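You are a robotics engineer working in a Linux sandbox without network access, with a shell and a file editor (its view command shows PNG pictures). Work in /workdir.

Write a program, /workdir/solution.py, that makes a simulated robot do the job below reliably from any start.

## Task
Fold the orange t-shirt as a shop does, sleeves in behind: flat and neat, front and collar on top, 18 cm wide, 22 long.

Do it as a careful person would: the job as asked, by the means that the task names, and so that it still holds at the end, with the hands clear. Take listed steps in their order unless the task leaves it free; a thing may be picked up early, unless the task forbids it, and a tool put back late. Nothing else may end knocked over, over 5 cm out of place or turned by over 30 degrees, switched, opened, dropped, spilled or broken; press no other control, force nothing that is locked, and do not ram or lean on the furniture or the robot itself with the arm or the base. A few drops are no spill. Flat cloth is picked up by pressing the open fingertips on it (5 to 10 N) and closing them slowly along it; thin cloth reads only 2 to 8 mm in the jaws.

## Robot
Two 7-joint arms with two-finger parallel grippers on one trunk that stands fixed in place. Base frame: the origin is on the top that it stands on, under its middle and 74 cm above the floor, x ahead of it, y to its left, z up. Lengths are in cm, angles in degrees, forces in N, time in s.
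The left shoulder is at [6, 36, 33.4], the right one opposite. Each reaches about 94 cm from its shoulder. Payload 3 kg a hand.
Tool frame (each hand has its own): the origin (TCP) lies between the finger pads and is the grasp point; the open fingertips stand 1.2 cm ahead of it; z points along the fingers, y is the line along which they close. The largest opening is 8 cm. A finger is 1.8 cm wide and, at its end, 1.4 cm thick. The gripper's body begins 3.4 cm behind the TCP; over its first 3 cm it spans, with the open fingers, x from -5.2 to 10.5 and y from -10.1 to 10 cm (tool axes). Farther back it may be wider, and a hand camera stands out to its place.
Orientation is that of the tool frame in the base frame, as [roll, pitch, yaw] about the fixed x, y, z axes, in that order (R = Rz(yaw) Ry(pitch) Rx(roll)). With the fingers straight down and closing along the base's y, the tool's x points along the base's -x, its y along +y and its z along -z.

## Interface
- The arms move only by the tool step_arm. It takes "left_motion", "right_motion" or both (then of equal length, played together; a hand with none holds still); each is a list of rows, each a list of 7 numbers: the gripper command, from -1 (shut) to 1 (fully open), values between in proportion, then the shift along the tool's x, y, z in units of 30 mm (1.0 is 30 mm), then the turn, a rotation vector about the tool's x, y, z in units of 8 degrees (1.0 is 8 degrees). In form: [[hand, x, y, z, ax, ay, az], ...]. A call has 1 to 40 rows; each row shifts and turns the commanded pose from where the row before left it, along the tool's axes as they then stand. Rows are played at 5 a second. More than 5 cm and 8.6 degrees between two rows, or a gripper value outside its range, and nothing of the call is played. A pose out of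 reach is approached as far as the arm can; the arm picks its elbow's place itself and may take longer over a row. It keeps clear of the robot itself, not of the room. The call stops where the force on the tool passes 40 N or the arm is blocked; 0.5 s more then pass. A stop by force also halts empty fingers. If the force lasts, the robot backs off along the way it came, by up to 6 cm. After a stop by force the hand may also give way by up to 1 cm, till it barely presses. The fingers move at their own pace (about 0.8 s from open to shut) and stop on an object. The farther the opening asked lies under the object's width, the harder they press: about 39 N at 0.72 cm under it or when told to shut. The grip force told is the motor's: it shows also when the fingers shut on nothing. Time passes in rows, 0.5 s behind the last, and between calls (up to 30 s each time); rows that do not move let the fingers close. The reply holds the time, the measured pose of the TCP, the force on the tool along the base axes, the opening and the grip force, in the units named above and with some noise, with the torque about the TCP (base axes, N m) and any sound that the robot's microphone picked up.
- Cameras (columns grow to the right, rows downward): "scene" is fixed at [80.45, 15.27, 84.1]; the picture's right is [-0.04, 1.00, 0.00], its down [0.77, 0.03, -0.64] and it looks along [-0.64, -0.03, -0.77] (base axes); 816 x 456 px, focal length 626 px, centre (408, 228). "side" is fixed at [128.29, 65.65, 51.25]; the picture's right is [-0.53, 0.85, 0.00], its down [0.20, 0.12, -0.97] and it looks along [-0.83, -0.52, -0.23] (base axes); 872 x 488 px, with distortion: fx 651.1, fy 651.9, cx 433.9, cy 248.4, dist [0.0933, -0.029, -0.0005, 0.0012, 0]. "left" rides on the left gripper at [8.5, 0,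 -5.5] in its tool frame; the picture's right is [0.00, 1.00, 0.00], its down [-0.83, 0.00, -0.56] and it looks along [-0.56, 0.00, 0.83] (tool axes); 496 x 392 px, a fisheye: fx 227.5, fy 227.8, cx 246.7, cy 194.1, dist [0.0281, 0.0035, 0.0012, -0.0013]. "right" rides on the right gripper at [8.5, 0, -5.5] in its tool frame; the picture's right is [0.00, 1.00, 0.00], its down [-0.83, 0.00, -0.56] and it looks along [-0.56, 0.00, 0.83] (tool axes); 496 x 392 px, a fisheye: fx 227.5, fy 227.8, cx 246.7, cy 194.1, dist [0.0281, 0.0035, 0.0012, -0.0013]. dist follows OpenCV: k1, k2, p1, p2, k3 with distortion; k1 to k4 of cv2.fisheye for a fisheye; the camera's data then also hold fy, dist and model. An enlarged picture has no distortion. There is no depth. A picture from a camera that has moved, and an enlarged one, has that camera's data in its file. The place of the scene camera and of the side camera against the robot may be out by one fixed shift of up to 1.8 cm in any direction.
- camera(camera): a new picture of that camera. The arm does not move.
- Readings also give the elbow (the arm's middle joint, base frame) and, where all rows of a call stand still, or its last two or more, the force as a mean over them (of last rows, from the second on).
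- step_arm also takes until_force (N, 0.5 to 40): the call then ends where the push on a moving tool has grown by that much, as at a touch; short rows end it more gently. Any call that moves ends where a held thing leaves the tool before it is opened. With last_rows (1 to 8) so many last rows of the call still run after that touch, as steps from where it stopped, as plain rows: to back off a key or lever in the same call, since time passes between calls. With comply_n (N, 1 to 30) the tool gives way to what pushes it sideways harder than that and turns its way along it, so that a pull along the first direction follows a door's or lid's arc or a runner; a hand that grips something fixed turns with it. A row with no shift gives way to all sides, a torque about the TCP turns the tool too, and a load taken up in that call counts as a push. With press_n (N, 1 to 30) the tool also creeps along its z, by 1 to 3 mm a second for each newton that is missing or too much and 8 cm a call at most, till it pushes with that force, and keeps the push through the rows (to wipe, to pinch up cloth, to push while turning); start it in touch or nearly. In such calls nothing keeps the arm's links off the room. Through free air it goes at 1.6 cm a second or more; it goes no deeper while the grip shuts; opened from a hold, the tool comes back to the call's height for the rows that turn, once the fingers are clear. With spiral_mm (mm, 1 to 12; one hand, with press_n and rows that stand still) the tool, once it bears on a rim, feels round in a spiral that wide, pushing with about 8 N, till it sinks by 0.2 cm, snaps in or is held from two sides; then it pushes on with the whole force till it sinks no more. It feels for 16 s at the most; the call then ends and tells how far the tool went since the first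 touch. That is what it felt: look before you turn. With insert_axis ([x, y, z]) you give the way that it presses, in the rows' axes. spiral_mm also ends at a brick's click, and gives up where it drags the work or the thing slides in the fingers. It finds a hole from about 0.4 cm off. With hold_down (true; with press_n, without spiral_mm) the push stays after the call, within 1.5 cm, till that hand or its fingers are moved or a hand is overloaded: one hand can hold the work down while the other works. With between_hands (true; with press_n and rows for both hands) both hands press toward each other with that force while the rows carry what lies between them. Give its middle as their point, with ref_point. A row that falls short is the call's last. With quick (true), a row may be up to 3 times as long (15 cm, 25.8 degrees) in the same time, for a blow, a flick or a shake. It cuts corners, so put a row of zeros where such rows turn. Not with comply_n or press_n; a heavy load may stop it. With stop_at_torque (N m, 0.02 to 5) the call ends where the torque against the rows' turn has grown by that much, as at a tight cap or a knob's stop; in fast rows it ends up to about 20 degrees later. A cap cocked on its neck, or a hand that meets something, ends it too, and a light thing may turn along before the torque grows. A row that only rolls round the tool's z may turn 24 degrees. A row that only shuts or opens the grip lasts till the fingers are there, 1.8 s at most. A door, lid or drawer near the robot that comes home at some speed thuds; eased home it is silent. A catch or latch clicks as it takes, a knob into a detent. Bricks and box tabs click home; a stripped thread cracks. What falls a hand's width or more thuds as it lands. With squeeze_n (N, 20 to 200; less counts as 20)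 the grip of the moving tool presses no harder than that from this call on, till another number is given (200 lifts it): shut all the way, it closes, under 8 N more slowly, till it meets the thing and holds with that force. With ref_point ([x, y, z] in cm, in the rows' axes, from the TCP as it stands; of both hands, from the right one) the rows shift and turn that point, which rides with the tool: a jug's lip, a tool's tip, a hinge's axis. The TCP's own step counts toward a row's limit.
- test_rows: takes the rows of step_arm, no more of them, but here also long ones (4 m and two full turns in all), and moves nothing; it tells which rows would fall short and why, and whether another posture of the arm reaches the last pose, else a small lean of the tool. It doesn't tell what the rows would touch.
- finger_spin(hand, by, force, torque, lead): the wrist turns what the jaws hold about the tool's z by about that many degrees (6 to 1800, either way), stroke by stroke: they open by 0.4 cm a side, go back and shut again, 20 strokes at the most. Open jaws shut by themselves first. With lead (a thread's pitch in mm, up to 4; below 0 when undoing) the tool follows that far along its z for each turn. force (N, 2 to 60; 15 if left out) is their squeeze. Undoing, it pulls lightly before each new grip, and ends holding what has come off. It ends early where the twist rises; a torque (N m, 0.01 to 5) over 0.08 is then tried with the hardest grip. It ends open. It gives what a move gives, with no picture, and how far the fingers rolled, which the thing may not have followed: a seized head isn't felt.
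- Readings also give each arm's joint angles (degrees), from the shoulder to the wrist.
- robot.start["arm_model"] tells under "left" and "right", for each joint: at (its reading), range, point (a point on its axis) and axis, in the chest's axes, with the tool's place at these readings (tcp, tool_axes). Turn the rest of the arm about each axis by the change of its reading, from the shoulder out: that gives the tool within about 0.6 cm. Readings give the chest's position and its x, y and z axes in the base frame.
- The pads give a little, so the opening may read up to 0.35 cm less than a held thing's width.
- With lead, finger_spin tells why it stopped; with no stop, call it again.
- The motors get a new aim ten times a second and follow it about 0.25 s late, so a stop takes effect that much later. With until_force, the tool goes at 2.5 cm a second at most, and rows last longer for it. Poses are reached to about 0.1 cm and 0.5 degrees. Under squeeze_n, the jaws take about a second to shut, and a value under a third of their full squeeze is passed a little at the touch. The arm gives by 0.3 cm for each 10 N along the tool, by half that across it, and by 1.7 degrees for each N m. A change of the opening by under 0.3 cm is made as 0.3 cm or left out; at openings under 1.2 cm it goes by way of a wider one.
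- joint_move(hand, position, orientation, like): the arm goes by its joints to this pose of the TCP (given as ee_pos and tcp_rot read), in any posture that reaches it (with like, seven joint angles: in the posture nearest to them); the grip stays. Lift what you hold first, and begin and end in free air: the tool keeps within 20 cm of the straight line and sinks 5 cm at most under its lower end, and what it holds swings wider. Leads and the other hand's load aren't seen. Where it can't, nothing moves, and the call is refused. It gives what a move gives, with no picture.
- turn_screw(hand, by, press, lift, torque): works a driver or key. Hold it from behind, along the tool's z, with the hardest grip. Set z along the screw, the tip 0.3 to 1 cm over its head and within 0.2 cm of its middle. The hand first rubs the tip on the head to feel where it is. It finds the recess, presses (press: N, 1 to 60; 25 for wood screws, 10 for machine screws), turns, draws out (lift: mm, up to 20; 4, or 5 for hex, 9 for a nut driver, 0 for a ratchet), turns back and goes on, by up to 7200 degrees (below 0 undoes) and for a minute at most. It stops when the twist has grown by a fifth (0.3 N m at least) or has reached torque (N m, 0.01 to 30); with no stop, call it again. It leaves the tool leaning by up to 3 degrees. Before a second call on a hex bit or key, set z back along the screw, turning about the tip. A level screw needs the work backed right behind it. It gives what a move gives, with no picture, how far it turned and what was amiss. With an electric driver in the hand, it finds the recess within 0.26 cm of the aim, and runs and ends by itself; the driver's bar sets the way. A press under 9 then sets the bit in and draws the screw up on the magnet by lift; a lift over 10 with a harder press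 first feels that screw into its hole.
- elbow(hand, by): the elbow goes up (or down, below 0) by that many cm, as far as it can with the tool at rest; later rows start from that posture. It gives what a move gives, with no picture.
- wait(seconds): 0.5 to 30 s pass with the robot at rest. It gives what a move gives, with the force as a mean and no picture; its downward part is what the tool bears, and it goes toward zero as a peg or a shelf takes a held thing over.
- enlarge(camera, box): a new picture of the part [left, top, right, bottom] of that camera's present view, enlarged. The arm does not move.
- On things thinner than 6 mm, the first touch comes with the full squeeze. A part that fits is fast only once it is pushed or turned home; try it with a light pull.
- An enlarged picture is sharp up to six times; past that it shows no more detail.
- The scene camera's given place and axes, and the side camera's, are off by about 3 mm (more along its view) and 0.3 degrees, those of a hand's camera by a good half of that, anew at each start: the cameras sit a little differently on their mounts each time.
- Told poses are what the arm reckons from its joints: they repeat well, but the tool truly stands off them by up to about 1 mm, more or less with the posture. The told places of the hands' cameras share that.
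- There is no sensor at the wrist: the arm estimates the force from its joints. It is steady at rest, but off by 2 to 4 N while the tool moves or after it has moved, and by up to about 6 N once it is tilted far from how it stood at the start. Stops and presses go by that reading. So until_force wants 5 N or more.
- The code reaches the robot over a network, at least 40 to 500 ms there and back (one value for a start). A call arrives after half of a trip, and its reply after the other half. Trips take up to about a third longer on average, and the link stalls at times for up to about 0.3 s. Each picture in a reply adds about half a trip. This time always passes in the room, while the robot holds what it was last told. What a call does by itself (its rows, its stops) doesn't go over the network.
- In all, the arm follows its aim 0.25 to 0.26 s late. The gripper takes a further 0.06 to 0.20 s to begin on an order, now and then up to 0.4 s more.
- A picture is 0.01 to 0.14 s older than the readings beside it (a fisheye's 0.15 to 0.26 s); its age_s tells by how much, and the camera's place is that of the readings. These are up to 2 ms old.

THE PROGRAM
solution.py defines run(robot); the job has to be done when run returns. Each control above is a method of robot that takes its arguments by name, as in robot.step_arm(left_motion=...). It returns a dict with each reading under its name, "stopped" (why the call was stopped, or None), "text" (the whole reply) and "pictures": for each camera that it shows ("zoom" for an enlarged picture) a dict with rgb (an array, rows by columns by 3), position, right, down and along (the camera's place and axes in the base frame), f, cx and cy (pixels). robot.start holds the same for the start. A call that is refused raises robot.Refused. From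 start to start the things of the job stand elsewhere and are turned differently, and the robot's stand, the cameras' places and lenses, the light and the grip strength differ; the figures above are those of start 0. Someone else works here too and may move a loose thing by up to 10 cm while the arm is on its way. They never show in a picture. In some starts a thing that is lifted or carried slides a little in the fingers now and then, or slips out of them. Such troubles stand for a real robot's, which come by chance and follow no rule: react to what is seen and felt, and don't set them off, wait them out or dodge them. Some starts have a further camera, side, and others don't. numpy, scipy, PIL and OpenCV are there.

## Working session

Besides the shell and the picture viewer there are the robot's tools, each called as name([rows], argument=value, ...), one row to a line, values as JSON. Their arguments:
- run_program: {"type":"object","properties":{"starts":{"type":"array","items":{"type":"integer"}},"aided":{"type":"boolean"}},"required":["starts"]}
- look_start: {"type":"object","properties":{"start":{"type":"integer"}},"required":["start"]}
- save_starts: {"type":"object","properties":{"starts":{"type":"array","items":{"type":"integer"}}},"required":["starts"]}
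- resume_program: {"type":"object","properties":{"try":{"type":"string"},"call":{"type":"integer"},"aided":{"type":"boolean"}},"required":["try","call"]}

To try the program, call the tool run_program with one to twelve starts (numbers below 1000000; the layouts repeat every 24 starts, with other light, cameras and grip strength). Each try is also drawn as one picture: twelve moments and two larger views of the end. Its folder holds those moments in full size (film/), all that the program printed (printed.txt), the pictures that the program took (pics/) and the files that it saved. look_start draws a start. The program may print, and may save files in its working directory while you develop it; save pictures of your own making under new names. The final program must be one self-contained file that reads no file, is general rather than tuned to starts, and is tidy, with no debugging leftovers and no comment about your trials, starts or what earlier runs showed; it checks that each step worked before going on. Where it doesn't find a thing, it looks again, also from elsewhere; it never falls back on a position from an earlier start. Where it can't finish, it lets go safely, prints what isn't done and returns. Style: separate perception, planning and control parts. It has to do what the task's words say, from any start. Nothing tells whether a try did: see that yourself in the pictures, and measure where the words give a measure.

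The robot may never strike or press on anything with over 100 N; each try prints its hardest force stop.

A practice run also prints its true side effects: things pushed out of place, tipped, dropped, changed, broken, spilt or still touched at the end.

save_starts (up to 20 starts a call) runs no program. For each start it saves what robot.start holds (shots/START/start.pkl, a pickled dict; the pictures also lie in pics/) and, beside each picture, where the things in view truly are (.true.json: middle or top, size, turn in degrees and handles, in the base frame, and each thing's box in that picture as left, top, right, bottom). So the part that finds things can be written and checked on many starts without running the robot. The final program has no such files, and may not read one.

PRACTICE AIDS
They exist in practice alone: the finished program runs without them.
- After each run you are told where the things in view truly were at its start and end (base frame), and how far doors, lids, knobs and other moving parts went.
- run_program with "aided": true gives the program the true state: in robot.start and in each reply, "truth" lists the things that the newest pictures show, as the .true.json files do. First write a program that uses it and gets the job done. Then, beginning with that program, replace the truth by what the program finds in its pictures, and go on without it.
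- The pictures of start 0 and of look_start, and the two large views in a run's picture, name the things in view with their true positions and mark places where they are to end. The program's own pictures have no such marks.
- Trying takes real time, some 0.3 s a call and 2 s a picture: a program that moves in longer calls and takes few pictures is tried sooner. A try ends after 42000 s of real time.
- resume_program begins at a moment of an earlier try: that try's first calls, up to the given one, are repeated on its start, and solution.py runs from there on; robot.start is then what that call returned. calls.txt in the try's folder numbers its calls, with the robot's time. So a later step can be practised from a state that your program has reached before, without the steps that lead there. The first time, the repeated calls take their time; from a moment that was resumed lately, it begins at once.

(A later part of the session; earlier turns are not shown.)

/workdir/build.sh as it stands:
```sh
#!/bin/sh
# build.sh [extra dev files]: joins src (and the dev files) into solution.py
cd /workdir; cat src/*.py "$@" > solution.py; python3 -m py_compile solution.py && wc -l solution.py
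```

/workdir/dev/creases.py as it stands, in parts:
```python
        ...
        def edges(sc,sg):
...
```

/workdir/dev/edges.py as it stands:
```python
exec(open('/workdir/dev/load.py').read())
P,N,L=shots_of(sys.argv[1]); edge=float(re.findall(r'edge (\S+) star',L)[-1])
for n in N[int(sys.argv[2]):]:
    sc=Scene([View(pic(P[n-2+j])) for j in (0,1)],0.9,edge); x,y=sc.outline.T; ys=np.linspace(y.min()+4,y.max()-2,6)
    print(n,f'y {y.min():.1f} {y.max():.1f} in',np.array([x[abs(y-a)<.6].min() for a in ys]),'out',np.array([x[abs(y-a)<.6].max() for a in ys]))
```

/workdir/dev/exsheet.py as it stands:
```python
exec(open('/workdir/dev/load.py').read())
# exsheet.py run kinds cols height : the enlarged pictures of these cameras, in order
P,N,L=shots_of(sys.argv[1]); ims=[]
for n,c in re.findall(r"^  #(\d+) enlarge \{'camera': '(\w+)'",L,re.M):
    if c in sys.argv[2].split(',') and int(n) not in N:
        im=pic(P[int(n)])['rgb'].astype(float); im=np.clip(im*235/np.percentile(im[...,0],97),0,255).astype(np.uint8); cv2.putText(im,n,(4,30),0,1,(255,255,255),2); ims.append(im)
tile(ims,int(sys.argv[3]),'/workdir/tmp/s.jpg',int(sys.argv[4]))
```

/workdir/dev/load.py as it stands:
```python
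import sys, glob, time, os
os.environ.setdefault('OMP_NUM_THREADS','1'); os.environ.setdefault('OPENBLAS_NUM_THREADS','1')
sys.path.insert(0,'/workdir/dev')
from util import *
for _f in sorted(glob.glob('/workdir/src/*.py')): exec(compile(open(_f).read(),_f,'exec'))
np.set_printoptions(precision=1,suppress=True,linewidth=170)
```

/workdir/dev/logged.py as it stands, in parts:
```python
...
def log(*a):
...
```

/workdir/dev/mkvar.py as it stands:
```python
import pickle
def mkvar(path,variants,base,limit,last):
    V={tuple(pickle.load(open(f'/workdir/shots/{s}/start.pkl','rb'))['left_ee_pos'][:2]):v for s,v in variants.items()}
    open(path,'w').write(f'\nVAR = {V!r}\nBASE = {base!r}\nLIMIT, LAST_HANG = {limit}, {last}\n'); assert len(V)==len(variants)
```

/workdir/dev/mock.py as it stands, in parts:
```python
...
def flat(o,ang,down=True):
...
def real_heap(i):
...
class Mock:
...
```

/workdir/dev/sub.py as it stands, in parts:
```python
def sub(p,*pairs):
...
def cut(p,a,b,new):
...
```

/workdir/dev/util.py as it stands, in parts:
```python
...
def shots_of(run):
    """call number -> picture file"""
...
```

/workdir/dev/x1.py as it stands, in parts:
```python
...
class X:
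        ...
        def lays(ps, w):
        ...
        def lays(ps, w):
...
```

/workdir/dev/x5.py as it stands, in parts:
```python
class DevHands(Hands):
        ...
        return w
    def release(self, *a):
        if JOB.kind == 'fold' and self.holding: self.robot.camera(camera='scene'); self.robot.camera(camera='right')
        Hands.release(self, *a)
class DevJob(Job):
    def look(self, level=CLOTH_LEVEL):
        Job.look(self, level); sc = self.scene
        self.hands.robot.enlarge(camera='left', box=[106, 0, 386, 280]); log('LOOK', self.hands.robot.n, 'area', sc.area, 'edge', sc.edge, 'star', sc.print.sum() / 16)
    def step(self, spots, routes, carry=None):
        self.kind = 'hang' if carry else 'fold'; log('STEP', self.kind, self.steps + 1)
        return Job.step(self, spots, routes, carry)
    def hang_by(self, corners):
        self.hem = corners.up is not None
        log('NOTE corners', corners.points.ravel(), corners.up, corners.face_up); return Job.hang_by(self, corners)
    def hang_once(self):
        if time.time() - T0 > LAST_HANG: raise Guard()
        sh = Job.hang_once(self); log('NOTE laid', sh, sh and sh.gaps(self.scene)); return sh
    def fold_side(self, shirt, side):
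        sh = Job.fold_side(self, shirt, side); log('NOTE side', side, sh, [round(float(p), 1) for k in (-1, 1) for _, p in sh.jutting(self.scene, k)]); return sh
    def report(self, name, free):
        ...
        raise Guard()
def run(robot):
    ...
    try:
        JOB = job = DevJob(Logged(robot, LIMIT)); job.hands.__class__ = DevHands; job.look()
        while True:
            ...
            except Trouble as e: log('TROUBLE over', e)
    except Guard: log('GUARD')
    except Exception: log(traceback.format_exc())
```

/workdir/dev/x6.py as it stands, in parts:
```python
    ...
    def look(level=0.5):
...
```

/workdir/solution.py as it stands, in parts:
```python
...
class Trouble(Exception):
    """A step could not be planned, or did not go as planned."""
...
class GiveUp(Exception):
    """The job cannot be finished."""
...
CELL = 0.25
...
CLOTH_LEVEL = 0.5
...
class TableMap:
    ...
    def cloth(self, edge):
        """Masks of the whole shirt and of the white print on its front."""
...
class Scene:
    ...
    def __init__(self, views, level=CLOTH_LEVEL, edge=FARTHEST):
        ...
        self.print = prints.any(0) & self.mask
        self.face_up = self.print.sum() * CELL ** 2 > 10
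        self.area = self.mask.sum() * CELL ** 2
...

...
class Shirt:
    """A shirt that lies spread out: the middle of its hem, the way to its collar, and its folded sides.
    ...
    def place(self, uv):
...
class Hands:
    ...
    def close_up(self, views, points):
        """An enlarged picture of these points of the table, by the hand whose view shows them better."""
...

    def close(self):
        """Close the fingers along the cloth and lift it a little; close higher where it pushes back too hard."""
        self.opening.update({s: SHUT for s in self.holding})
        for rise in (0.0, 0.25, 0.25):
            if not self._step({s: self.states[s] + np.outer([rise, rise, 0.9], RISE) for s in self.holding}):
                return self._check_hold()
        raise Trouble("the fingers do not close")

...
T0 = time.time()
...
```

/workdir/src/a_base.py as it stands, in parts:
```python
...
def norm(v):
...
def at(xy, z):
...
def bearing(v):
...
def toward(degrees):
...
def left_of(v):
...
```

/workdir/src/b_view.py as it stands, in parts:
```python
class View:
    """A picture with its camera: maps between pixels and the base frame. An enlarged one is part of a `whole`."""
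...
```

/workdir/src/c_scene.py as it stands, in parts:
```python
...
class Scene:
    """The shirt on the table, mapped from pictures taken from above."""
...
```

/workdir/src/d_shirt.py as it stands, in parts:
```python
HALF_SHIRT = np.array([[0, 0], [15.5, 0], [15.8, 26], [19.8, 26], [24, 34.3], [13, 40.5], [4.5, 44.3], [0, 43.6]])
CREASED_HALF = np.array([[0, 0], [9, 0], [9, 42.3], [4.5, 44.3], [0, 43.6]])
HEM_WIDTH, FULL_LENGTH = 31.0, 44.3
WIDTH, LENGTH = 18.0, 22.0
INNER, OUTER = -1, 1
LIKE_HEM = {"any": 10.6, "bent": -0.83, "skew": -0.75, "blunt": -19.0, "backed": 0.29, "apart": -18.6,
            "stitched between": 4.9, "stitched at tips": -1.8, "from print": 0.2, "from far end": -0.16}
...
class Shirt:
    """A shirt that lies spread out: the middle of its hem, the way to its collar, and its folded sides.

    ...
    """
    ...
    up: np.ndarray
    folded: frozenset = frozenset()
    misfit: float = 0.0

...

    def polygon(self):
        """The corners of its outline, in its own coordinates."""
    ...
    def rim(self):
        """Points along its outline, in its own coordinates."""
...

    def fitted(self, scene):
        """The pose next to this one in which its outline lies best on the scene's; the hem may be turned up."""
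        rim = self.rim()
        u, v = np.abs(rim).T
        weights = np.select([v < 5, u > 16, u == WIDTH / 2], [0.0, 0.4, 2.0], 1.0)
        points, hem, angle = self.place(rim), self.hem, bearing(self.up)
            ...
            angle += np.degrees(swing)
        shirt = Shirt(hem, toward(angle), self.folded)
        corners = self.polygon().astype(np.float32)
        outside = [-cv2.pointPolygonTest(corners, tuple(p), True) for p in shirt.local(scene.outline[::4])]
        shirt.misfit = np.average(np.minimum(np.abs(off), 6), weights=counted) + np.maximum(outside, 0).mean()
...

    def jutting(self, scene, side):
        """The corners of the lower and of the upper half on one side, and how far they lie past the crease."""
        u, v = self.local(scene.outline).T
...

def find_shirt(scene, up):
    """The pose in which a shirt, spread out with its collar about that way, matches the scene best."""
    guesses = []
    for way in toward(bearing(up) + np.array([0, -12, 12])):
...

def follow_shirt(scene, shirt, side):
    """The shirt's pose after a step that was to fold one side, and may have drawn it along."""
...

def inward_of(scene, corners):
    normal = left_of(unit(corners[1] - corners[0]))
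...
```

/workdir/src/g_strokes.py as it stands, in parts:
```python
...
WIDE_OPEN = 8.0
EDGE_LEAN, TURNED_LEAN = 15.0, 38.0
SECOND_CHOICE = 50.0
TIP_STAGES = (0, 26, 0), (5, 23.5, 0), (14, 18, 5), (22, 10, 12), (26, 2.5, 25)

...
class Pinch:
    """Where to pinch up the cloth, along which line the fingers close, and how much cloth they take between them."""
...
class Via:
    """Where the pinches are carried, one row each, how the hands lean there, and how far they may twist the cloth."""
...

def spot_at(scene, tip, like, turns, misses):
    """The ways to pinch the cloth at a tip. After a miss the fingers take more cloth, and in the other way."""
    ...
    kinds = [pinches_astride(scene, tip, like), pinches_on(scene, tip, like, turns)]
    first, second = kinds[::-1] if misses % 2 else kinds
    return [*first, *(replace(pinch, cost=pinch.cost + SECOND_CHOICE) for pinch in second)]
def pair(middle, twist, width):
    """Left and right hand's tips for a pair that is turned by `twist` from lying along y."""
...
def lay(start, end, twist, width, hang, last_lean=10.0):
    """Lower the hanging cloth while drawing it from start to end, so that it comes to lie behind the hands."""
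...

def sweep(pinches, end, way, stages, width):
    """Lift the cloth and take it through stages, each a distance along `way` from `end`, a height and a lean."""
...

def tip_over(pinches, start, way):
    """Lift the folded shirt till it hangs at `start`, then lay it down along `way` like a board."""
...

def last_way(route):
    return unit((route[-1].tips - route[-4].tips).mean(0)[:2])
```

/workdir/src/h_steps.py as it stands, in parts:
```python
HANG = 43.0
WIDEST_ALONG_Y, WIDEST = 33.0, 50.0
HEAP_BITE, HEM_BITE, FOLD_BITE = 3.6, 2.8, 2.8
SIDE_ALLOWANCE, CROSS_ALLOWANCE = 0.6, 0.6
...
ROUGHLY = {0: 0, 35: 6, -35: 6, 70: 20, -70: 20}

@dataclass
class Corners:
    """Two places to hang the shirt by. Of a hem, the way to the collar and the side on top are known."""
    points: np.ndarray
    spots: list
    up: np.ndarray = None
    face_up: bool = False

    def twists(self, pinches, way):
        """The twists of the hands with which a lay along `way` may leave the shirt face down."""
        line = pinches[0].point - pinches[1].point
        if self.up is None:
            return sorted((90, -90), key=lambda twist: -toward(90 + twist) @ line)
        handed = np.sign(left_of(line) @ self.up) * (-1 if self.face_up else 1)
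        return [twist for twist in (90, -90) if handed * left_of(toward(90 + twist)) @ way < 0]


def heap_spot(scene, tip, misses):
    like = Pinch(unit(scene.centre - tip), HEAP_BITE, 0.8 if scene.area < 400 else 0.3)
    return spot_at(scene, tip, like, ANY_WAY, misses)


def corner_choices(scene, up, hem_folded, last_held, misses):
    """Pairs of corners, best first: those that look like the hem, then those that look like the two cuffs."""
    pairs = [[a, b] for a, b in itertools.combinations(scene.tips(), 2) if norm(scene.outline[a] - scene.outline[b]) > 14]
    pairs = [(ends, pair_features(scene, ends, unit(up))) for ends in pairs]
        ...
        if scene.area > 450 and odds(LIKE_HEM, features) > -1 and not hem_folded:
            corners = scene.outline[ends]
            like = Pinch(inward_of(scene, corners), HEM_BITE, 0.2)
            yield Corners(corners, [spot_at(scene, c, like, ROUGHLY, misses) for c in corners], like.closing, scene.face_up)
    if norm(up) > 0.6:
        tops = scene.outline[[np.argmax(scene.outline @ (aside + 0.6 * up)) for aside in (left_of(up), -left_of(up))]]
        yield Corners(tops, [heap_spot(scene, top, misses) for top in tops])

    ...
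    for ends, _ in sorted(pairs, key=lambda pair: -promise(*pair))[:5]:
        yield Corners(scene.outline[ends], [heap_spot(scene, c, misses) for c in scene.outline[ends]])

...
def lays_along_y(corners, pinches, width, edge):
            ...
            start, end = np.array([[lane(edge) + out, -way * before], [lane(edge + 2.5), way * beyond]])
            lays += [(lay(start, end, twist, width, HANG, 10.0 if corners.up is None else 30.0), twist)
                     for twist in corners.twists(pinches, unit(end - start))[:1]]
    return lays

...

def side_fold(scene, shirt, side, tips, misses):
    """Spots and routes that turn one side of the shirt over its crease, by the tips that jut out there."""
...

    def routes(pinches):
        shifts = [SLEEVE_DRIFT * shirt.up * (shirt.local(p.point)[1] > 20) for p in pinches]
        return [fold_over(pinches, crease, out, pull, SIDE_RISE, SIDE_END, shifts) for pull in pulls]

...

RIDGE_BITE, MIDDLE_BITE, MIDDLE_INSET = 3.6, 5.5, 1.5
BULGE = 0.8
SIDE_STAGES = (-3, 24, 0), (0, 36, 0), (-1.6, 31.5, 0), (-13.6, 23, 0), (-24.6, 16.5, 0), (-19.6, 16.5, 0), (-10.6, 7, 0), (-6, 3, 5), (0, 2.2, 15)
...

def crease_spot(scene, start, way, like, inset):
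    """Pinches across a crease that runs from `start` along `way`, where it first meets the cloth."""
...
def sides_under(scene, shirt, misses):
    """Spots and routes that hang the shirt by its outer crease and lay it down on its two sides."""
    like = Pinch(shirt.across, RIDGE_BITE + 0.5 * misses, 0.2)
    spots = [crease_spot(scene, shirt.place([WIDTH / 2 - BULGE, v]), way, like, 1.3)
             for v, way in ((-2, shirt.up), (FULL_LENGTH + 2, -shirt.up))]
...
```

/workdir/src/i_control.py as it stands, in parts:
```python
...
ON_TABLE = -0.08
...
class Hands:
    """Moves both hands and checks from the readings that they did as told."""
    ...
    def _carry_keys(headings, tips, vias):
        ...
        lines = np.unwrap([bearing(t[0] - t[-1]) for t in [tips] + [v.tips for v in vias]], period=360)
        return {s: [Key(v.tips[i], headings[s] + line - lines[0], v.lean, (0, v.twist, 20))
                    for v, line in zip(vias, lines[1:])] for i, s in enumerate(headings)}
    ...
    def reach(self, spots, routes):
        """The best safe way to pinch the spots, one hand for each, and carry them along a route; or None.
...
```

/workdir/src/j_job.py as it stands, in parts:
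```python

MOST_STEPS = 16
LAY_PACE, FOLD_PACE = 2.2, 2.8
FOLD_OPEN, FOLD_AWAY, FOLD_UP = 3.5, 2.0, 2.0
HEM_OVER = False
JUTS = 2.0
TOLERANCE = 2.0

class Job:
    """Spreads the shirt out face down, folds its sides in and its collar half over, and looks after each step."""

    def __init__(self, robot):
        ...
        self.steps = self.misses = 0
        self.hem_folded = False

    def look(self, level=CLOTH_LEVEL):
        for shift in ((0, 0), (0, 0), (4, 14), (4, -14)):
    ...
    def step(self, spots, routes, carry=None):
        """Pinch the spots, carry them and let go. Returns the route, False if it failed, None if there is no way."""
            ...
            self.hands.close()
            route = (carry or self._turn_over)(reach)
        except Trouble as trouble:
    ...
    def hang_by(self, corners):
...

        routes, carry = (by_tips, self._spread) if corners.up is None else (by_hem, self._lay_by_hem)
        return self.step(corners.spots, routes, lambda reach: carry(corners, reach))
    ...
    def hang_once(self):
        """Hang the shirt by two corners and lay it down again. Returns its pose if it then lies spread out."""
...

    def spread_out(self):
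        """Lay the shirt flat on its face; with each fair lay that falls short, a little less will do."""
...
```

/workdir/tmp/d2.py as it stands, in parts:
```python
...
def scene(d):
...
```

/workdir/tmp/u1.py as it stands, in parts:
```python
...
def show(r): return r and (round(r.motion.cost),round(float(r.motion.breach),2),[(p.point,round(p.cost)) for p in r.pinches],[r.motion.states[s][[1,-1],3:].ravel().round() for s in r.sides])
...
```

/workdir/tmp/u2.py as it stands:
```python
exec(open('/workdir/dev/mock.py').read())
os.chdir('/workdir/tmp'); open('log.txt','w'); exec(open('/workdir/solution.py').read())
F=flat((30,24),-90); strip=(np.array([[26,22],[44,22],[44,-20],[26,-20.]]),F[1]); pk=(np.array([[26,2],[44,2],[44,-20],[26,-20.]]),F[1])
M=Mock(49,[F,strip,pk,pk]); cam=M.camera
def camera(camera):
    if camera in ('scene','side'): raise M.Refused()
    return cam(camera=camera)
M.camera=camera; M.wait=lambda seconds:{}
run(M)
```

```bash
cd /workdir; python3 dev/story.py '018_*' | cut -c1-200 | tail -n +2; python3 dev/edges.py 018_start49 1;  grep TRUTH runs/018_start49/log.txt | sed 's/.*top_z//' | cut -c1-160 | sed -n 3p; awk '/^STEP hem/{f=1} f&&/^      /{print $1,$2,$3,$4,$7,$8}' runs/018_start49/log.txt | paste - - | head -7;  python3 dev/exsheet.py 018_start49 side,left,right 4 280
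```

```text
 #4 T10 sides l0.42 r0.36 !final strip [18.9 42.5] 90 2.6
 #26 T427 hem l0.62 r0.57 !final packet [22.3 20.3] 81 4.7 T 877
23 y -20.2 22.0 in [28.7 28.3 27.8 27.3 26.8 27. ] out [45.5 45.  45.  45.2 45.3 45.2]
45 y -18.2 2.2 in [25.3 24.9 26.  26.7 27.1 27.1] out [46.5 46.8 46.2 46.  45.5 45.7]
": 2.6, "own_corners": [[31.8, 22.4, 0.2], [40.0, 21.6, 0.2], [33.2, -13.0, 0.7], [42.6, -9.8, 0.3]], "lies_open": 0.53, "neck": [36.9, -20.3, 0.3]}
l p=[46.37, 1.51, 9.12] 1.7] w=5.46	r p=[26.36, 0.85, 9.26] 2.2] w=5.51
l p=[42.74, 1.38, 2.04] 3.9] w=5.46	r p=[29.57, 0.98, 1.99] 2.7] w=5.51
l p=[42.79, 1.29, 1.79] 7.6] w=5.46	r p=[29.57, 1.02, 1.85] 9.8] w=5.51
l p=[42.75, 1.32, 2.48] 1.0] w=0.62	r p=[29.54, 1.02, 2.47] 2.6] w=0.57
l p=[44.36, -19.3, 23.54] 1.0] w=0.62	r p=[30.26, -20.36, 23.84] 1.0] w=0.57
l p=[43.62, 0.99, 4.13] 2.3] w=0.62	r p=[28.71, 0.4, 4.31] 0.3] w=0.57
l p=[43.6, 0.98, 4.12] 2.4] w=3.51	r p=[28.64, 0.47, 4.33] 0.2] w=3.46
```

View /workdir/tmp/s.jpg

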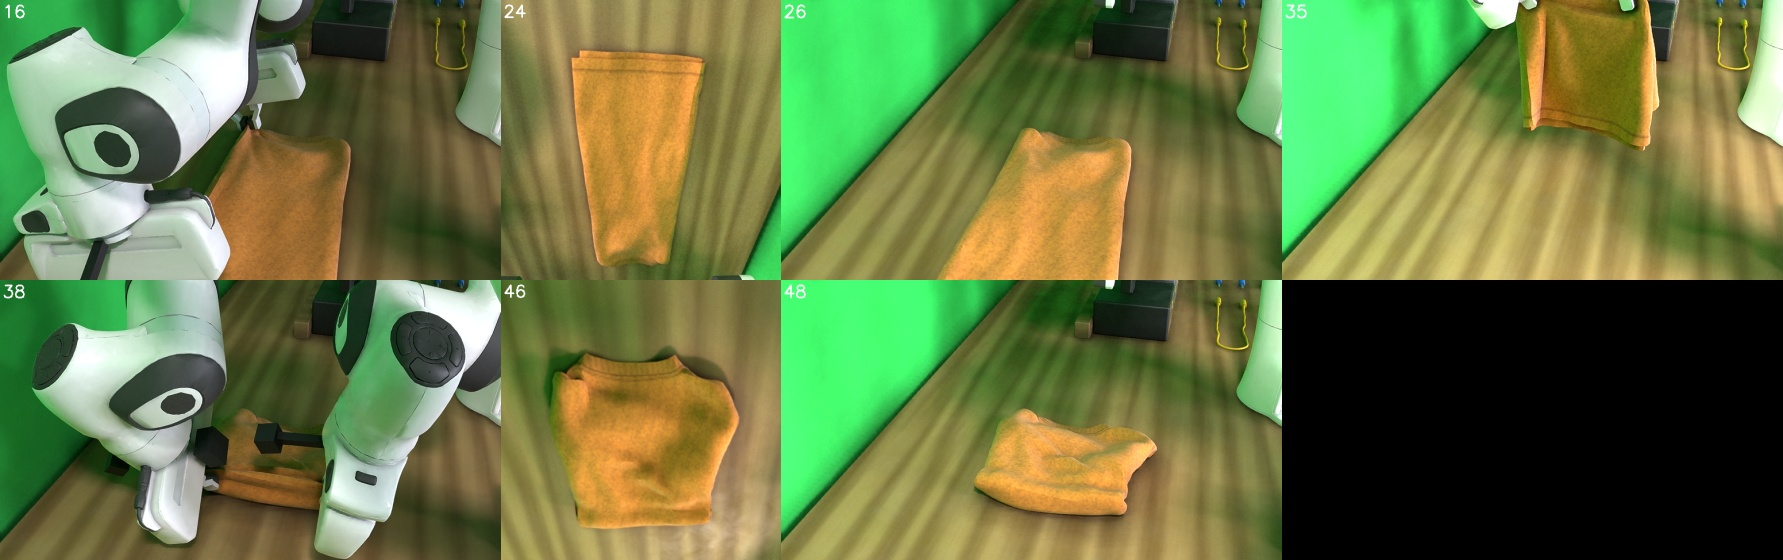

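```bash
cd /workdir && python3 - <<'E'
import sys; sys.path.insert(0,'dev')
from sub import *
sub('src/i_control.py',("v.lean, (0, v.twist, 20))","np.broadcast_to(v.lean, (2, 2))[i], (0, v.twist, 20))"))
cut('src/g_strokes.py','def sweep(','def tip_over(','''def sweep(pinches, end, way, stages, stretch):
    """Lift the cloth and take it through stages, each a distance along `way` from `end`, a height and a lean."""
    points, leans = np.array([p.point for p in pinches]), np.array([p.lean for p in pinches])
    line = points[0] - points[1]
    twist = bearing(way) + 180 * (left_of(way) @ line < 0)
    return [Via(np.column_stack([points, [4.0, 4.0]]), leans, 15.0)] + [
        Via(pair(at(end + ahead * way, z), twist, norm(line) + stretch), leans + lean * way, 15.0) for ahead, z, lean in stages]


''')
cut('src/h_steps.py','''
    def routes(pinches):
        width = norm(pinches[0].point''',None,'''    end = np.array([min(scene.edge - 4.5, 44), 0])
    return spots, lambda pinches: [sweep(pinches, end, toward(0), SIDE_STAGES, 1.0)]


def hem_under(scene, up, misses):
    """Spots and routes that hang the strip by its middle and lay its collar half down on its hem half."""
    v = (scene.outline - scene.centre) @ up
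    middle, hang = scene.centre + (v.max() - COLLAR_HALF) * up, np.ptp(v) - COLLAR_HALF + HEM_CLEAR
    spots = [crease_spot(scene, middle - 15 * way, way, Pinch(up, MIDDLE_BITE + 0.5 * misses, 0.5, -25 * way), MIDDLE_INSET)
             for way in (left_of(up), -left_of(up))]
    stages = (-hang / 2, hang / 2 + 2, 0), (1.5 - hang, hang, 0), (-hang / 2, hang / 2, 0), (-5, 5, 10), (-1, 3.2, 20)
    return spots, lambda pinches: [sweep(pinches, (pinches[0].point + pinches[1].point) / 2, -up, stages, MIDDLE_STRETCH)]
''')
sub('src/h_steps.py',("3.6, 5.5, 1.5\n","3.6, 5.5, 3.0\nCOLLAR_HALF, HEM_CLEAR, MIDDLE_STRETCH = 22.0, -1.5, -1.0\n"))
E
cat > dev/exp.py <<'E'

EXP = dict(OPS=(1, 2), UPWAY=None, CUTS1=(3, 99), CUTS2=(3, 99), FOLD_PACE=2.4)
E
./build.sh dev/logged.py dev/model49.py dev/exp.py dev/x6.py && python3 tmp/u2.py; grep -v '^  \|^TRUTH' tmp/log.txt | cut -c1-100 | tail -1; cat > tmp/u3.py <<'E'
exec(open('/workdir/tmp/u1.py').read().split('for run')[0])
P,N,L=shots_of('018_start49'); h=Hands(Mock(49,[flat((26,20),-90)])); h._views=lambda s:[]; h.look()
sc=Scene([View(pic(P[N[1]-2+j])) for j in (0,1)],1.,60)
for MIDDLE_INSET in (2.5,3,3.5,4): print(show(h.reach(*hem_under(sc,toward(-89),0))))
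E
python3 tmp/u3.py | sed 's/array//g' | tr -s ' ' | cut -c1-220
```

```text
1578 solution.py
NOTE final packet [18.  21.3] 98 None
(1, 0.13, [(([30.3, 1.7]), 0), (([42.3, 1.9]), 0)], [([-179., -24., -0., -179., -28., 15.]), ([181., 24., 0., 182., 34., 20.])])
(2, 0.11, [(([30.8, 1.7]), 0), (([41.8, 1.9]), 0)], [([-179., -27., -1., -179., -31., 15.]), ([181., 25., 0., 182., 35., 22.])])
(4, 0.13, [(([31.3, 1.7]), 0), (([41.3, 1.9]), 0)], [([-179., -30., -1., -180., -36., 16.]), ([181., 26., 0., 181., 33., 21.])])
None
```

resume_program(try="013_start49", call=49, aided=true)

```text
start 49: the program ran to its end; ended at 178 s after 45 calls; force stops 0; side effects: none; picture: runs/019_start49/film.png
truly, at the start (base frame, cm): orange t-shirt middle [22.6, -6.6, 2.8], its own corners (two of the hem, then the upper outer ends) [[19.9, -12.6, 0.2], [29.0, -11.0, 0.2], [32.1, -8.3, 0.1], [13.8, -9.9, 0.1]], the middle of its top edge [25.9, 3.0, 0.2], 20% lying open; small screen middle [33.5, -61.0, 11.3], turned -90.0 degrees
truly, at the end (base frame, cm): orange t-shirt middle [36.3, -7.2, 1.4], its own corners (two of the hem, then the upper outer ends) [[30.7, -12.8, 0.1], [42.9, -14.3, 0.3], [35.8, -14.8, 1.0], [38.6, -11.3, 0.5]], the middle of its top edge [36.9, -18.6, 0.2], 30% lying open
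```

```bash
cd /workdir; cat > dev/ex.sh <<'E'
#!/bin/sh
cd /workdir; r=$(ls runs | tail -1); python3 dev/story.py $r | cut -c1-200 | tail -n +2; python3 dev/edges.py $r ${1:-1};  grep TRUTH runs/$r/log.txt | sed 's/.*top_z//' | cut -c1-160 | uniq | tail -2; python3 dev/exsheet.py $r side,left,right 4 280
E
chmod +x dev/ex.sh; dev/ex.sh
```

```text
 #4 T12 sides l0.42 r0.36 !final strip [19.5 42.9] 88 2.8
 #26 T414 hem l0.6 r0.68 !final packet [20.5 21.6] 87 4.1 T 644
23 y -20.5 22.5 in [28.  27.5 27.  26.8 26.8 27. ] out [45.  44.9 45.2 45.3 45.5 46. ]
42 y -18.5 3.5 in [26.5 25.8 26.5 26.8 26.9 26.8] out [46.4 46.  45.5 45.6 45.  44.9]
": 2.8, "own_corners": [[30.7, 22.3, 0.2], [40.3, 21.2, 0.2], [32.6, -12.8, 0.7], [41.0, -10.1, 0.1]], "lies_open": 0.55, "neck": [37.1, -20.4, 0.2]}
": 4.1, "own_corners": [[30.7, -12.8, 0.1], [42.9, -14.3, 0.3], [35.8, -14.8, 1.0], [38.6, -11.3, 0.5]], "lies_open": 0.3, "neck": [36.9, -18.6, 0.2]}
```

View /workdir/tmp/s.jpg

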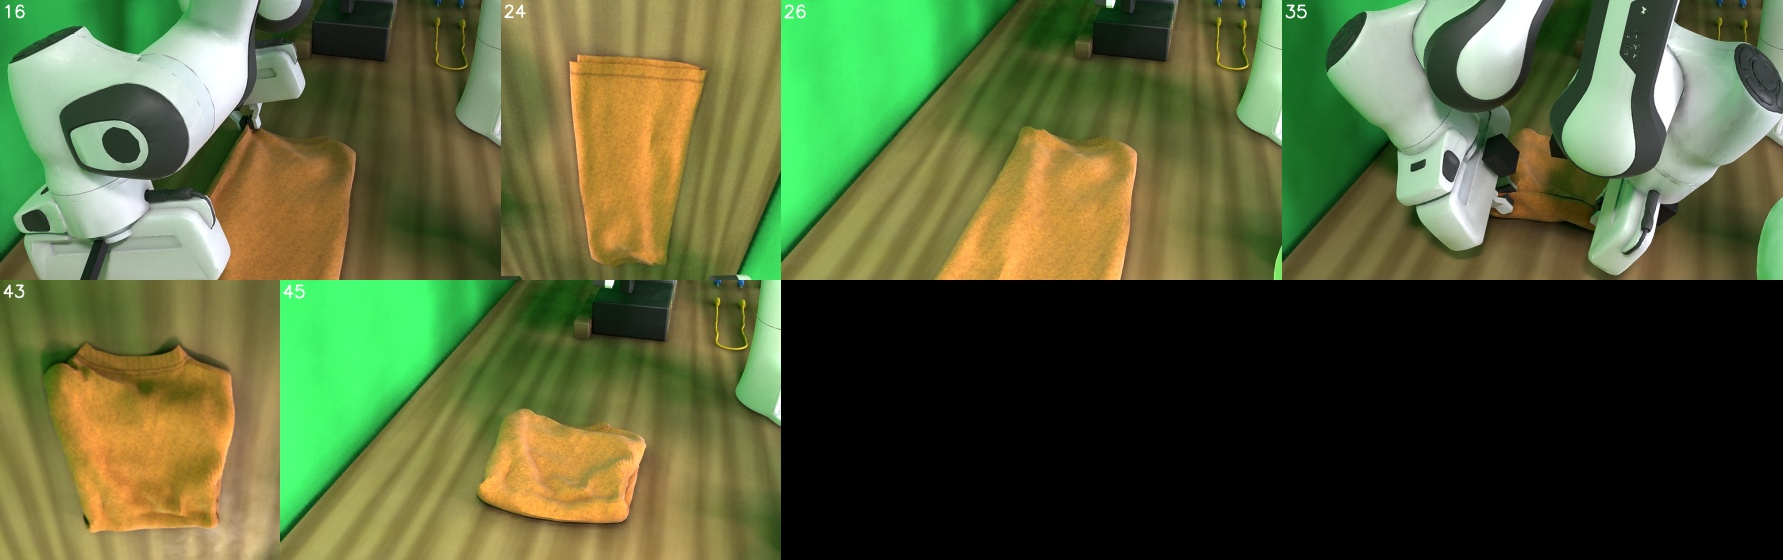

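```bash
cd /workdir; python3 - <<'E'
import sys; sys.path.insert(0,'dev')
from sub import *
p='src/d_shirt.py'
cut(p,'CREASED_HALF','HEM_WIDTH,','SHIRT = np.vstack([HALF_SHIRT, HALF_SHIRT[::-1] * [-1, 1]])\nRIM = np.concatenate([np.linspace(a, b, int(norm(b - a)) + 1)[:-1] for a, b in zip(SHIRT, SHIRT[1:])])\n')
cut(p,'    def polygon(','    def fitted(','')
cut(p,'\n    def jutting(','\n\ndef find_shirt','')
cut(p,'def follow_shirt','def inward_of','''@dataclass
class Bounds:
    """The smallest rectangle round a folded shirt: the way to its collar, its size, and what part of it is cloth."""
    up: np.ndarray
    width: float
    length: float
    filled: float

    def __str__(self):
        return f"{self.width:.1f} cm wide and {self.length:.1f} cm long"


def find_bounds(scene, up):
    ways = toward(bearing(up) + np.arange(-30, 30.1, 0.5))
    sizes = np.stack([np.ptp(scene.outline @ axes.T, axis=0) + CELL for axes in (left_of(ways), ways)], 1)
    best = np.argmin(sizes.prod(1))
    return Bounds(ways[best], *sizes[best], scene.area / sizes[best].prod())


''')
sub(p,("INNER, OUTER = -1, 1\n",""),("its hem, the way to its collar, and its folded sides.","its hem and the way to its collar."),("    folded: frozenset = frozenset()\n",""),
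("        rim = self.rim()\n",""),("(rim)","(RIM)"),("np.select([v < 5, u > 16, u == WIDTH / 2], [0.0, 0.4, 2.0], 1.0)","np.select([v < 5, u > 16], [0.0, 0.4], 1.0)"),("toward(angle), self.folded)","toward(angle))"),
("        corners = self.polygon().astype(np.float32)\n",""),("pointPolygonTest(corners,","pointPolygonTest(np.float32(SHIRT),"))
p='src/g_strokes.py'
cut(p,'def tip_over(','def last_way','')
cut(p,'TIP_STAGES','\n\n@dataclass','')
sub(p,("EDGE_LEAN, TURNED_LEAN = 15.0, 38.0\n",""),("def spot_at(scene, tip, like, turns, misses):","def spot_at(scene, tip, like, turns, misses, astride=True):"),("if misses % 2 else","if misses % 2 == astride else"))
p='src/h_steps.py'
cut(p,'def side_fold(','def crease_spot','')
cut(p,'HEAP_BITE, HEM','ANY_WAY','''HEAP_BITE, HEM_BITE, RIDGE_BITE, MIDDLE_BITE = 3.6, 2.8, 3.6, 5.5
HEM_ASTRIDE = True
RIDGE, RIDGE_INSET, RIDGE_STRETCH = WIDTH / 2 - 0.8, 1.3, 1.0
RETURN = 22.0
COLLAR_HALF, MIDDLE_INSET, MIDDLE_STRETCH, HEM_CLEAR = LENGTH + 0.2, 3.0, -1.0, -1.5
SQUARELY = {0: 0, 20: 8, -20: 8, 40: 32, -40: 32}
''')
cut(p,'    """Two places to hang','\n\ndef heap_spot','''    """Two places to hang the shirt by, the way from them into the cloth, and whether it is to be turned over."""
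    points: np.ndarray
    spots: list
    inward: np.ndarray
    turn_over: bool
    of_hem: bool

    def twist(self, pinches, way):
        """The twist of the hands with which a lay along `way` leaves the shirt face up."""
        handed = np.sign(left_of(pinches[0].point - pinches[1].point) @ self.inward) * (-1 if self.turn_over else 1)
        return 90 if handed * way[1] > 0 else -90
''')
cut(p,'def corner_choices','    pairs = [[a','''def corners_at(scene, points, misses, of_hem=False):
    inward = inward_of(scene, points)
    spots = [spot_at(scene, point, Pinch(inward, HEM_BITE, 0.2), ROUGHLY, misses, HEM_ASTRIDE) if of_hem
             else heap_spot(scene, point, misses) for point in points]
    return Corners(points, spots, inward, not scene.face_up and scene.area > 450, of_hem)


def corner_choices(scene, up, hem_folded, last_held, misses):
    """Pairs of corners, best first: those that look like the hem, then those that look like the two cuffs."""
''')
cut(p,'            corners = scene.outline[ends]\n','    if norm(up)','            yield corners_at(scene, scene.outline[ends], misses, of_hem=True)\n')
cut(p,'            lays += [(lay(','    return lays','''            twist = corners.twist(pinches, end - start)
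            lays.append((lay(start, end, twist, width, HANG, 30.0 if corners.of_hem else 10.0), twist))
''')
sub(p,("Corners(tops, [heap_spot(scene, top, misses) for top in tops])","corners_at(scene, tops, misses)"),("Corners(scene.outline[ends], [heap_spot(scene, c, misses) for c in scene.outline[ends]])","corners_at(scene, scene.outline[ends], misses)"),
("[WIDTH / 2 - BULGE, v]), way, like, 1.3)","[RIDGE, v]), way, like, RIDGE_INSET)"),
("    return spots, lambda pinches: [sweep(pinches, end, toward(0), SIDE_STAGES, 1.0)]","""    stages = ((-3, 24, 0), (0, 36, 0), (-0.5, 31.5, 0), (-RETURN / 2, 23, 0), (-RETURN, 16.5, 0),
              (4.5 - RETURN, 16.5, 0), (-10, 7, 0), (-6, 3, 5), (0, 2.2, 15))
    return spots, lambda pinches: [sweep(pinches, end, toward(0), stages, RIDGE_STRETCH)]"""))
p='src/j_job.py'
cut(p,'    def spread_out(',None,'''    def _lies_flat(self, shirt):
        gaps = shirt.gaps(self.scene)
        return self.scene.face_up and shirt.misfit < 1.1 * self.leeway and (gaps < self.leeway * FLAT_GAPS).all()

    def spread_out(self):
        """Lay the shirt flat on its back; with each fair lay that falls short, a little less will do."""
        self.leeway = 1.0
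        while True:
            shirt = self.hang_once()
            flat = shirt and self._lies_flat(shirt)
            self.leeway += 0.15 * bool(shirt)
            if flat:
                return shirt

    def fold_sides(self, shirt):
        """Fold both sides and their sleeves in behind. Returns the bounds of the strip."""
        while self._lies_flat(shirt):
            route = self.step(*sides_under(self.scene, shirt, self.misses))
            if route is None:
                raise Trouble("a side of the shirt is out of reach")
            self.look(level=1.0 if route else CLOTH_LEVEL)
            if route:
                return find_bounds(self.scene, [0, shirt.up[1]])
            shirt = find_shirt(self.scene, shirt.up)
        raise Trouble("the shirt no longer lies flat")

    def fold_in_half(self, strip):
        """Fold the hem half in behind. Returns the bounds of the packet."""
        while abs(strip.width - WIDTH) < STRIP_TOLERANCE and strip.length > 34 and strip.filled > 0.75:
            route = self.step(*hem_under(self.scene, strip.up, self.misses))
            if route is None:
                raise Trouble("the middle of the shirt is out of reach")
            self.look(level=1.2)
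            strip = find_bounds(self.scene, strip.up)
            if route:
                return strip
        raise Trouble(f"with its sides folded the shirt is {strip}")

    def fold(self):
        strip = self.fold_sides(self.spread_out())
        self.up, self.hem_folded = 0.8 * strip.up, True
        return self.fold_in_half(strip)

    def is_neat(self, packet):
        off = max(abs(packet.width - WIDTH), abs(packet.length - LENGTH))
        return self.scene.face_up and off < TOLERANCE and packet.filled > 0.8

    def finish(self):
        """Fold the shirt, and do it again while the result is not neat and there are steps to spare."""
        self.look()
        while True:
            try:
                packet = self.fold()
            except Trouble as trouble:
                print(f"Starting over: {trouble}.")
                continue
            if self.is_neat(packet):
                return packet
            if self.steps > MOST_STEPS - STEPS_FOR_A_TRY:
                raise GiveUp(f"it is {packet}, and not neat")
            print(f"Starting over: the shirt is {packet}, and not neat.")


def run(robot):
    try:
        print(f"The shirt is folded, front on top, {Job(robot).finish()}.")
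    except GiveUp as reason:
        print(f"The shirt is not folded as asked: {reason}.")
''')
sub(p,("MOST_STEPS = 16","MOST_STEPS, STEPS_FOR_A_TRY = 22, 9"),("2.2, 2.8","2.2, 2.4"),("HEM_OVER = False\nJUTS = 2.0\nTOLERANCE = 2.0","FLAT_GAPS = np.array([6.3, 2.6, 2.0])\nSTRIP_TOLERANCE, TOLERANCE = 4.0, 2.0"),
("out face down, folds its sides in and its collar half over,","out face up, folds its sides and its hem half in behind,"),("        self.hem_folded = False\n\n","        self.hem_folded, self.leeway = False, 1.0\n\n"),("_turn_over","_fold_under"),
("(by_tips, self._spread) if corners.up is None else (by_hem, self._lay_by_hem)","(by_hem, self._lay_by_hem) if corners.of_hem else (by_tips, self._spread)"))
E
./build.sh; python3 -m pyflakes solution.py 2>&1 | head; sed -n 18,75p dev/mock.py | cut -c1-200; cat tmp/m4.py | cut -c1-200
```

```text
1387 solution.py
python3.13: No module named pyflakes
class Mock:
    class Refused(Exception): pass
    def __init__(s,i,script):
        s.start=start(i); s.script=script; s.k=0; s.t=0
        s.arms={k:Arm(k,s.start['arm_model'][k],np.array(s.start['chest position'])) for k in SIDES}
        s.q={k:np.radians([s.start[k+'_joint angles']]) for k in SIDES}; s.w={k:8 for k in SIDES}; s.held=0; s.stretch=3
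    def pose(s,k):
        p,R,_,_=s.arms[k].forward(s.q[k]); return p[0],R[0]
    def reply(s):
        o={'clock':round(s.t,1),'stopped':None,'text':f'held {s.held:.0f}'}
        for k in SIDES:
            p,R=s.pose(k); o[k+'_ee_pos']=p.round(2).tolist(); o[k+'_tcp_rot']=Rot.from_matrix(R).as_euler('xyz',degrees=True).tolist()
            o[k+'_joint angles']=np.degrees(s.q[k][0]).tolist(); o[k+'_grip_width']=max(s.w[k],0.35); o[k+'_wrist_force']=[0,0,float(max(0,1.6-p[2])*30)]
        t=np.c_[s.script[min(s.k,len(s.script)-1)][1],np.zeros(5)].tolist()
        o['truth']=[{'name':'shirt','own_corners':t[:4],'neck':t[4]}]
        return o
    def step_arm(s,until_force=None,press_n=None,squeeze_n=None,quick=False,**m):
        rel=False
        for k in SIDES:
            rows=m.get(k+'_motion')
            if not rows: continue
            assert len(rows)<=40
            if until_force: rows=rows[:s.stretch]
            p,R=s.pose(k)
            for r in np.array(rows):
                if norm(r[1:4])*3>(15 if quick else 5) or norm(r[4:])*8>8.6: raise s.Refused(f'long row {r}')
                p=p+R@r[1:4]*3; R=R@turn(np.radians(r[4:]*8))
                if press_n: p=p+R[:,2]*(p[2]-1.5)
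                for _ in range(3): s.q[k]=s.arms[k].follow(s.q[k],p[None],R[None])
                w=(r[0]+1)*4; rel|=s.w[k]==0 and w>0; s.w[k]=w
            n=len(rows)
        s.t+=n*.2+.7; s.k+=rel; s.held+=(n*.2+.7)*(min(s.w.values())==0)
        return {**s.reply(),'stopped':until_force and 'force'}
    def joint_move(s,hand,position,orientation,like):
        s.q[hand]=np.radians([like]); return s.reply()
    def camera(s,camera):
        if camera not in SIDES: return {}
        p,R=s.pose(camera); d=dict(s.start['pictures'][camera])
        d.update(position=p+R@[8.5,0,-5.5],right=R@[0,1,0],down=R@unit([-.83,0,-.56]),along=R@unit([-.56,0,.83]))
        v=View(d); g=np.stack(np.meshgrid(np.arange(496),np.arange(392)),-1); xy=np.clip(v.on_level(g,0.5)[...,:2],-500,500)
        m=np.zeros(GRID.shape[:2],np.uint8); cv2.fillPoly(m,[((s.script[min(s.k,len(s.script)-1)][0]-CORNER)/CELL)[:,::-1].astype(np.int32)],1)
        d['rgb']=np.where(lookup(m,xy)[...,None]>.5,[190,110,45],[150,125,85]).astype(np.uint8)
        return {'pictures':{camera:d},'truth':s.reply()['truth']}
    def elbow(s,hand,by):
        p,R=s.pose(hand)
        for i in range(40): s.q[hand]=s.arms[hand].follow(s.q[hand]*np.where(np.arange(7)==2,.8 if i<35 else 1,1),p[None],R[None])
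        return s.reply()
    def enlarge(s,camera,box): return {"pictures":{"zoom":s.camera(camera).get("pictures",{}).get(camera)}}
exec(open('/workdir/dev/mock.py').read()); os.chdir('/workdir/tmp'); open('log.txt','w')
exec(open('/workdir/solution.py').read()); T0=time.time()
i=int(sys.argv[1]); k=real_heap(i)[1]; ac=lambda *a:(folded(*a)[0],k)
M=Mock(i,[real_heap(i),(np.array([[16,23],[47,23],[45,-8],[17,-10.]]),k),ac((31,-23),90,-99,99),ac((33,-23),90,-99,9),ac((33,-23),90,-9,9),(np.array([[24,2],[42,2],[42,24],[24,24.]]),k)]); M.stretch=8
HEM_DOUBT=6; run(M)
```

```bash
cd /workdir && python3 - <<'E'
s=open('dev/x5.py').read()
a=s.index('    def release('); b=s.index('class DevJob'); s=s[:a]+s[b:]
a=s.index('    def fold_side('); b=s.index('def run(')
s=s[:a]+'''    def report(self, name, b):
        log('NOTE final', name, np.array([b.width, b.length]), round(100 * b.filled), 'star', round(self.scene.print.sum() / 16), (self.hands.robot.truth or {}).get('top_z'))
        self.hands.close_up(self.views, self.scene.outline); return b
    def fold_sides(self, shirt): return self.report('strip', Job.fold_sides(self, shirt))
    def fold_in_half(self, strip): return self.report('packet', Job.fold_in_half(self, strip))
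'''+s[b:]
a=s.index('; job.look()'); b=s.index('    except Guard')
s=s[:a]+"\n        log('NOTE done', job.finish())\n"+s[b:]
s=s.replace("self.hem = corners.up is not None\n        log('NOTE corners', corners.points.ravel(), corners.up, corners.face_up)","log('NOTE corners', corners.points.ravel(), corners.inward if corners.of_hem else None, corners.turn_over)")
s=s.replace("class DevJob","""    def close(self):
        if SQUEEZE:
            step = self._step; self._step = lambda p: step(p, squeeze_n=SQUEEZE)
            try: Hands.close(self)
            finally: del self._step
        else: Hands.close(self)
class DevJob""")
open('dev/x7.py','w').write(s)
E
cat > tmp/u4.py <<'E'
exec(open('/workdir/dev/mock.py').read()); os.chdir('/workdir/tmp'); open('log.txt','w')
exec(open('/workdir/solution.py').read().replace('CELL ** 2 > 10','CELL ** 2 > -1')); T0=time.time()
i=int(sys.argv[1]); k=real_heap(i)[1]; sh=Shirt(np.array([27,-23.]),toward(90))
M=Mock(i,[real_heap(i),(np.array([[14,23],[44,23],[43,-8],[15,-10.]]),k),(sh.place(SHIRT),k),(np.array([[24,-21],[42,-21],[42,22],[24,22.]]),k),(np.array([[24,0],[42,0],[42,22],[24,22.]]),k)]); M.stretch=14
MOST_STEPS=5; run(M)
E
grep -n "^def real_heap" -A3 dev/mock.py | cut -c1-160
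```

```text
9:def real_heap(i):
10-    t=json.load(open(f'/workdir/shots/{i}/pics/000_scene.true.json'))['things']; t=[x for x in t if 'shirt' in x['name']][0]
11-    P=np.array(t['own_corners']+[t['neck']])[:,:2]; Q=np.array([[20.6,6.0],[11.8,3.4],[9.0,0.4],[27.0,3.9],[16.3,-10.1]]); a,b=Q-Q.mean(0),P-P.mean(0)
12-    e=unit([(a*b).sum(),(a[:,0]*b[:,1]-a[:,1]*b[:,0]).sum()]); return (np.load('/workdir/dev/heap.npy')-Q.mean(0))@[e,left_of(e)]+P.mean(0),P
```

save_starts(starts=[96,97,99,100,102,103,106,108,110,113,114,117])

```text
shots/96: start.pkl, pics/000_scene.true.json, pics/000_right.true.json, pics/000_left.true.json, pics/000_side.true.json
shots/97: start.pkl, pics/000_scene.true.json, pics/000_right.true.json, pics/000_left.true.json, pics/000_side.true.json
shots/99: start.pkl, pics/000_scene.true.json, pics/000_right.true.json, pics/000_left.true.json, pics/000_side.true.json
shots/100: start.pkl, pics/000_scene.true.json, pics/000_right.true.json, pics/000_left.true.json, pics/000_side.true.json
shots/102: start.pkl, pics/000_scene.true.json, pics/000_right.true.json, pics/000_left.true.json, pics/000_side.true.json
shots/103: start.pkl, pics/000_scene.true.json, pics/000_right.true.json, pics/000_left.true.json, pics/000_side.true.json
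shots/106: start.pkl, pics/000_scene.true.json, pics/000_right.true.json, pics/000_left.true.json, pics/000_side.true.json
shots/108: start.pkl, pics/000_scene.true.json, pics/000_right.true.json, pics/000_left.true.json, pics/000_side.true.json
shots/110: start.pkl, pics/000_scene.true.json, pics/000_right.true.json, pics/000_left.true.json, pics/000_side.true.json
shots/113: start.pkl, pics/000_scene.true.json, pics/000_right.true.json, pics/000_left.true.json, pics/000_side.true.json
shots/114: start.pkl, pics/000_scene.true.json, pics/000_right.true.json, pics/000_left.true.json, pics/000_side.true.json
shots/117: start.pkl, pics/000_scene.true.json, pics/000_right.true.json, pics/000_left.true.json, pics/000_side.true.json
```

```bash
cd /workdir && python3 - <<'E'
import sys; sys.path.insert(0,'dev')
from mkvar import *
g=[1,1,0,1,1,1,0,0,0,1,0]; PB=[g[i:]+g[:i] for i in range(11)]+[[0]*11]
F=dict(HEM_ASTRIDE=(0,1),ON_TABLE=(-.08,.06),MIDDLE_INSET=(2.7,3.4),HEM_CLEAR=(-3,-1.2),MIDDLE_STRETCH=(-1,.2),FOLD_PACE=(2.4,3.4),RIDGE_STRETCH=(.2,1.),FOLD_AWAY=(1.,3.),SQUEEZE=(0,35))
S=[96,97,99,100,102,103,106,108,110,113,114,117]
V={s:{k:v[r[j]] for j,(k,v) in enumerate(F.items())} for s,r in zip(S,PB)}
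for s in [s for s in S if V[s]['SQUEEZE']][3:]: V[s]['SQUEEZE']=0
mkvar('dev/v20.py',V,{'TOLERANCE':0.7},5700,4300)
E
./build.sh dev/logged.py dev/v20.py dev/x7.py; for s in 96 97; do timeout 280 python3 tmp/u4.py $s; grep -v '^  #\|^    \|^TRUTH\|^LOOK\|^VAR' tmp/log.txt | sed 's/array//g' | tr -s ' ' | cut -c1-100 | head -24; done
```

```text
1464 solution.py
NOTE corners [ 17. -11.7 26.2 7.9] None False
STEP hang 1
reach [([ 16.3, -10.4]), ([25.9, 6.9])] 32s (('left', 'right'), 47, 0.55, [(([25.9, 6.9]), -20, 0, 6
NOTE width 28.63340644180358 limit 50.0
NOTE laid None None
NOTE corners [43.6 22.9 14.6 22.9] [ 0. -1.] False
STEP hang 2
reach [([43. , 22.2]), ([15.1, 22.2])] 5s (('left', 'right'), 11, 0.33, [(([43. , 22.2]), -42, 0, 5.
NOTE width 28.04595614312789 limit 29.20277378121432
NOTE laid None None
NOTE corners [ 11.7 -22.7 42.1 -23. ] [0. 1.] False
STEP hang 3
reach [([ 12.6, -22.1]), ([ 41.5, -22.1])] 20s (('left', 'right'), 18, 0.22, [(([ 12.1, -21.2]), 118
NOTE width 29.328617549721237 limit 30.229604100278355
NOTE laid None None
NOTE corners [41.7 21.9 24.3 21.8] [ 0. -1.] False
STEP hang 4
reach [([41. , 21.2]), ([24.9, 21.1])] 7s (('left', 'right'), 13, 0.19, [(([41. , 21.2]), -42, 0, 5.
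NOTE width 28.805448932784635 limit 29.69286225364838
NOTE laid None None
NOTE corners [24.3 0.1 41.8 21.8] None False
STEP hang 5
reach [([25.3, 1.1]), ([40.8, 20.8])] 15s (('left', 'right'), 21, 0.4, [(([40.8, 20.8]), -45, 0, 6.4
NOTE width 34.81062324579751 limit 50.0
NOTE corners [ 24.9 4.5 13.9 -14.2] None False
STEP hang 1
reach [([25.6, 3. ]), ([ 15.4, -13.3])] 3s (('left', 'right'), 36, 0.37, [(([25.8, 3.3]), 9, 4, 5.3)
NOTE width 29.154482789132352 limit 50.0
NOTE laid None None
NOTE corners [ 15.4 -10. 14.5 22.8] [1. 0.] False
STEP hang 2
reach [([16. , -9.1]), ([15. , 22.2])] 8s (('left', 'right'), 27, 0.26, [(([14.6, 21.3]), 57, 4, 6.1
NOTE width 28.349957275866192 limit 29.219725132655824
NOTE laid None None
NOTE corners [ 11.7 -22.8 42.1 -22.9] [0. 1.] False
STEP hang 3
reach [([ 12.6, -22.1]), ([ 41.5, -22.1])] 38s (('left', 'right'), 26, 0.27, [(([ 12.1, -21.2]), 119
NOTE width 28.66194107739871 limit 29.558686505829325
NOTE laid None None
NOTE corners [41.7 21.9 24.3 21.8] [ 0. -1.] False
STEP hang 4
reach [([41. , 21.2]), ([24.9, 21.1])] 8s (('left', 'right'), 14, 0.15, [(([41.5, 20.4]), -59, 4, 6.
NOTE width 28.839071441731882 limit 29.732612440974393
NOTE laid None None
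NOTE corners [24.3 0.1 41.8 21.8] None False
STEP hang 5
reach [([25.3, 1.1]), ([40.8, 20.8])] 16s (('left', 'right'), 26, 0.6, [(([40.8, 20.8]), -45, 0, 6.4
NOTE width 34.807231204856485 limit 50.0
```

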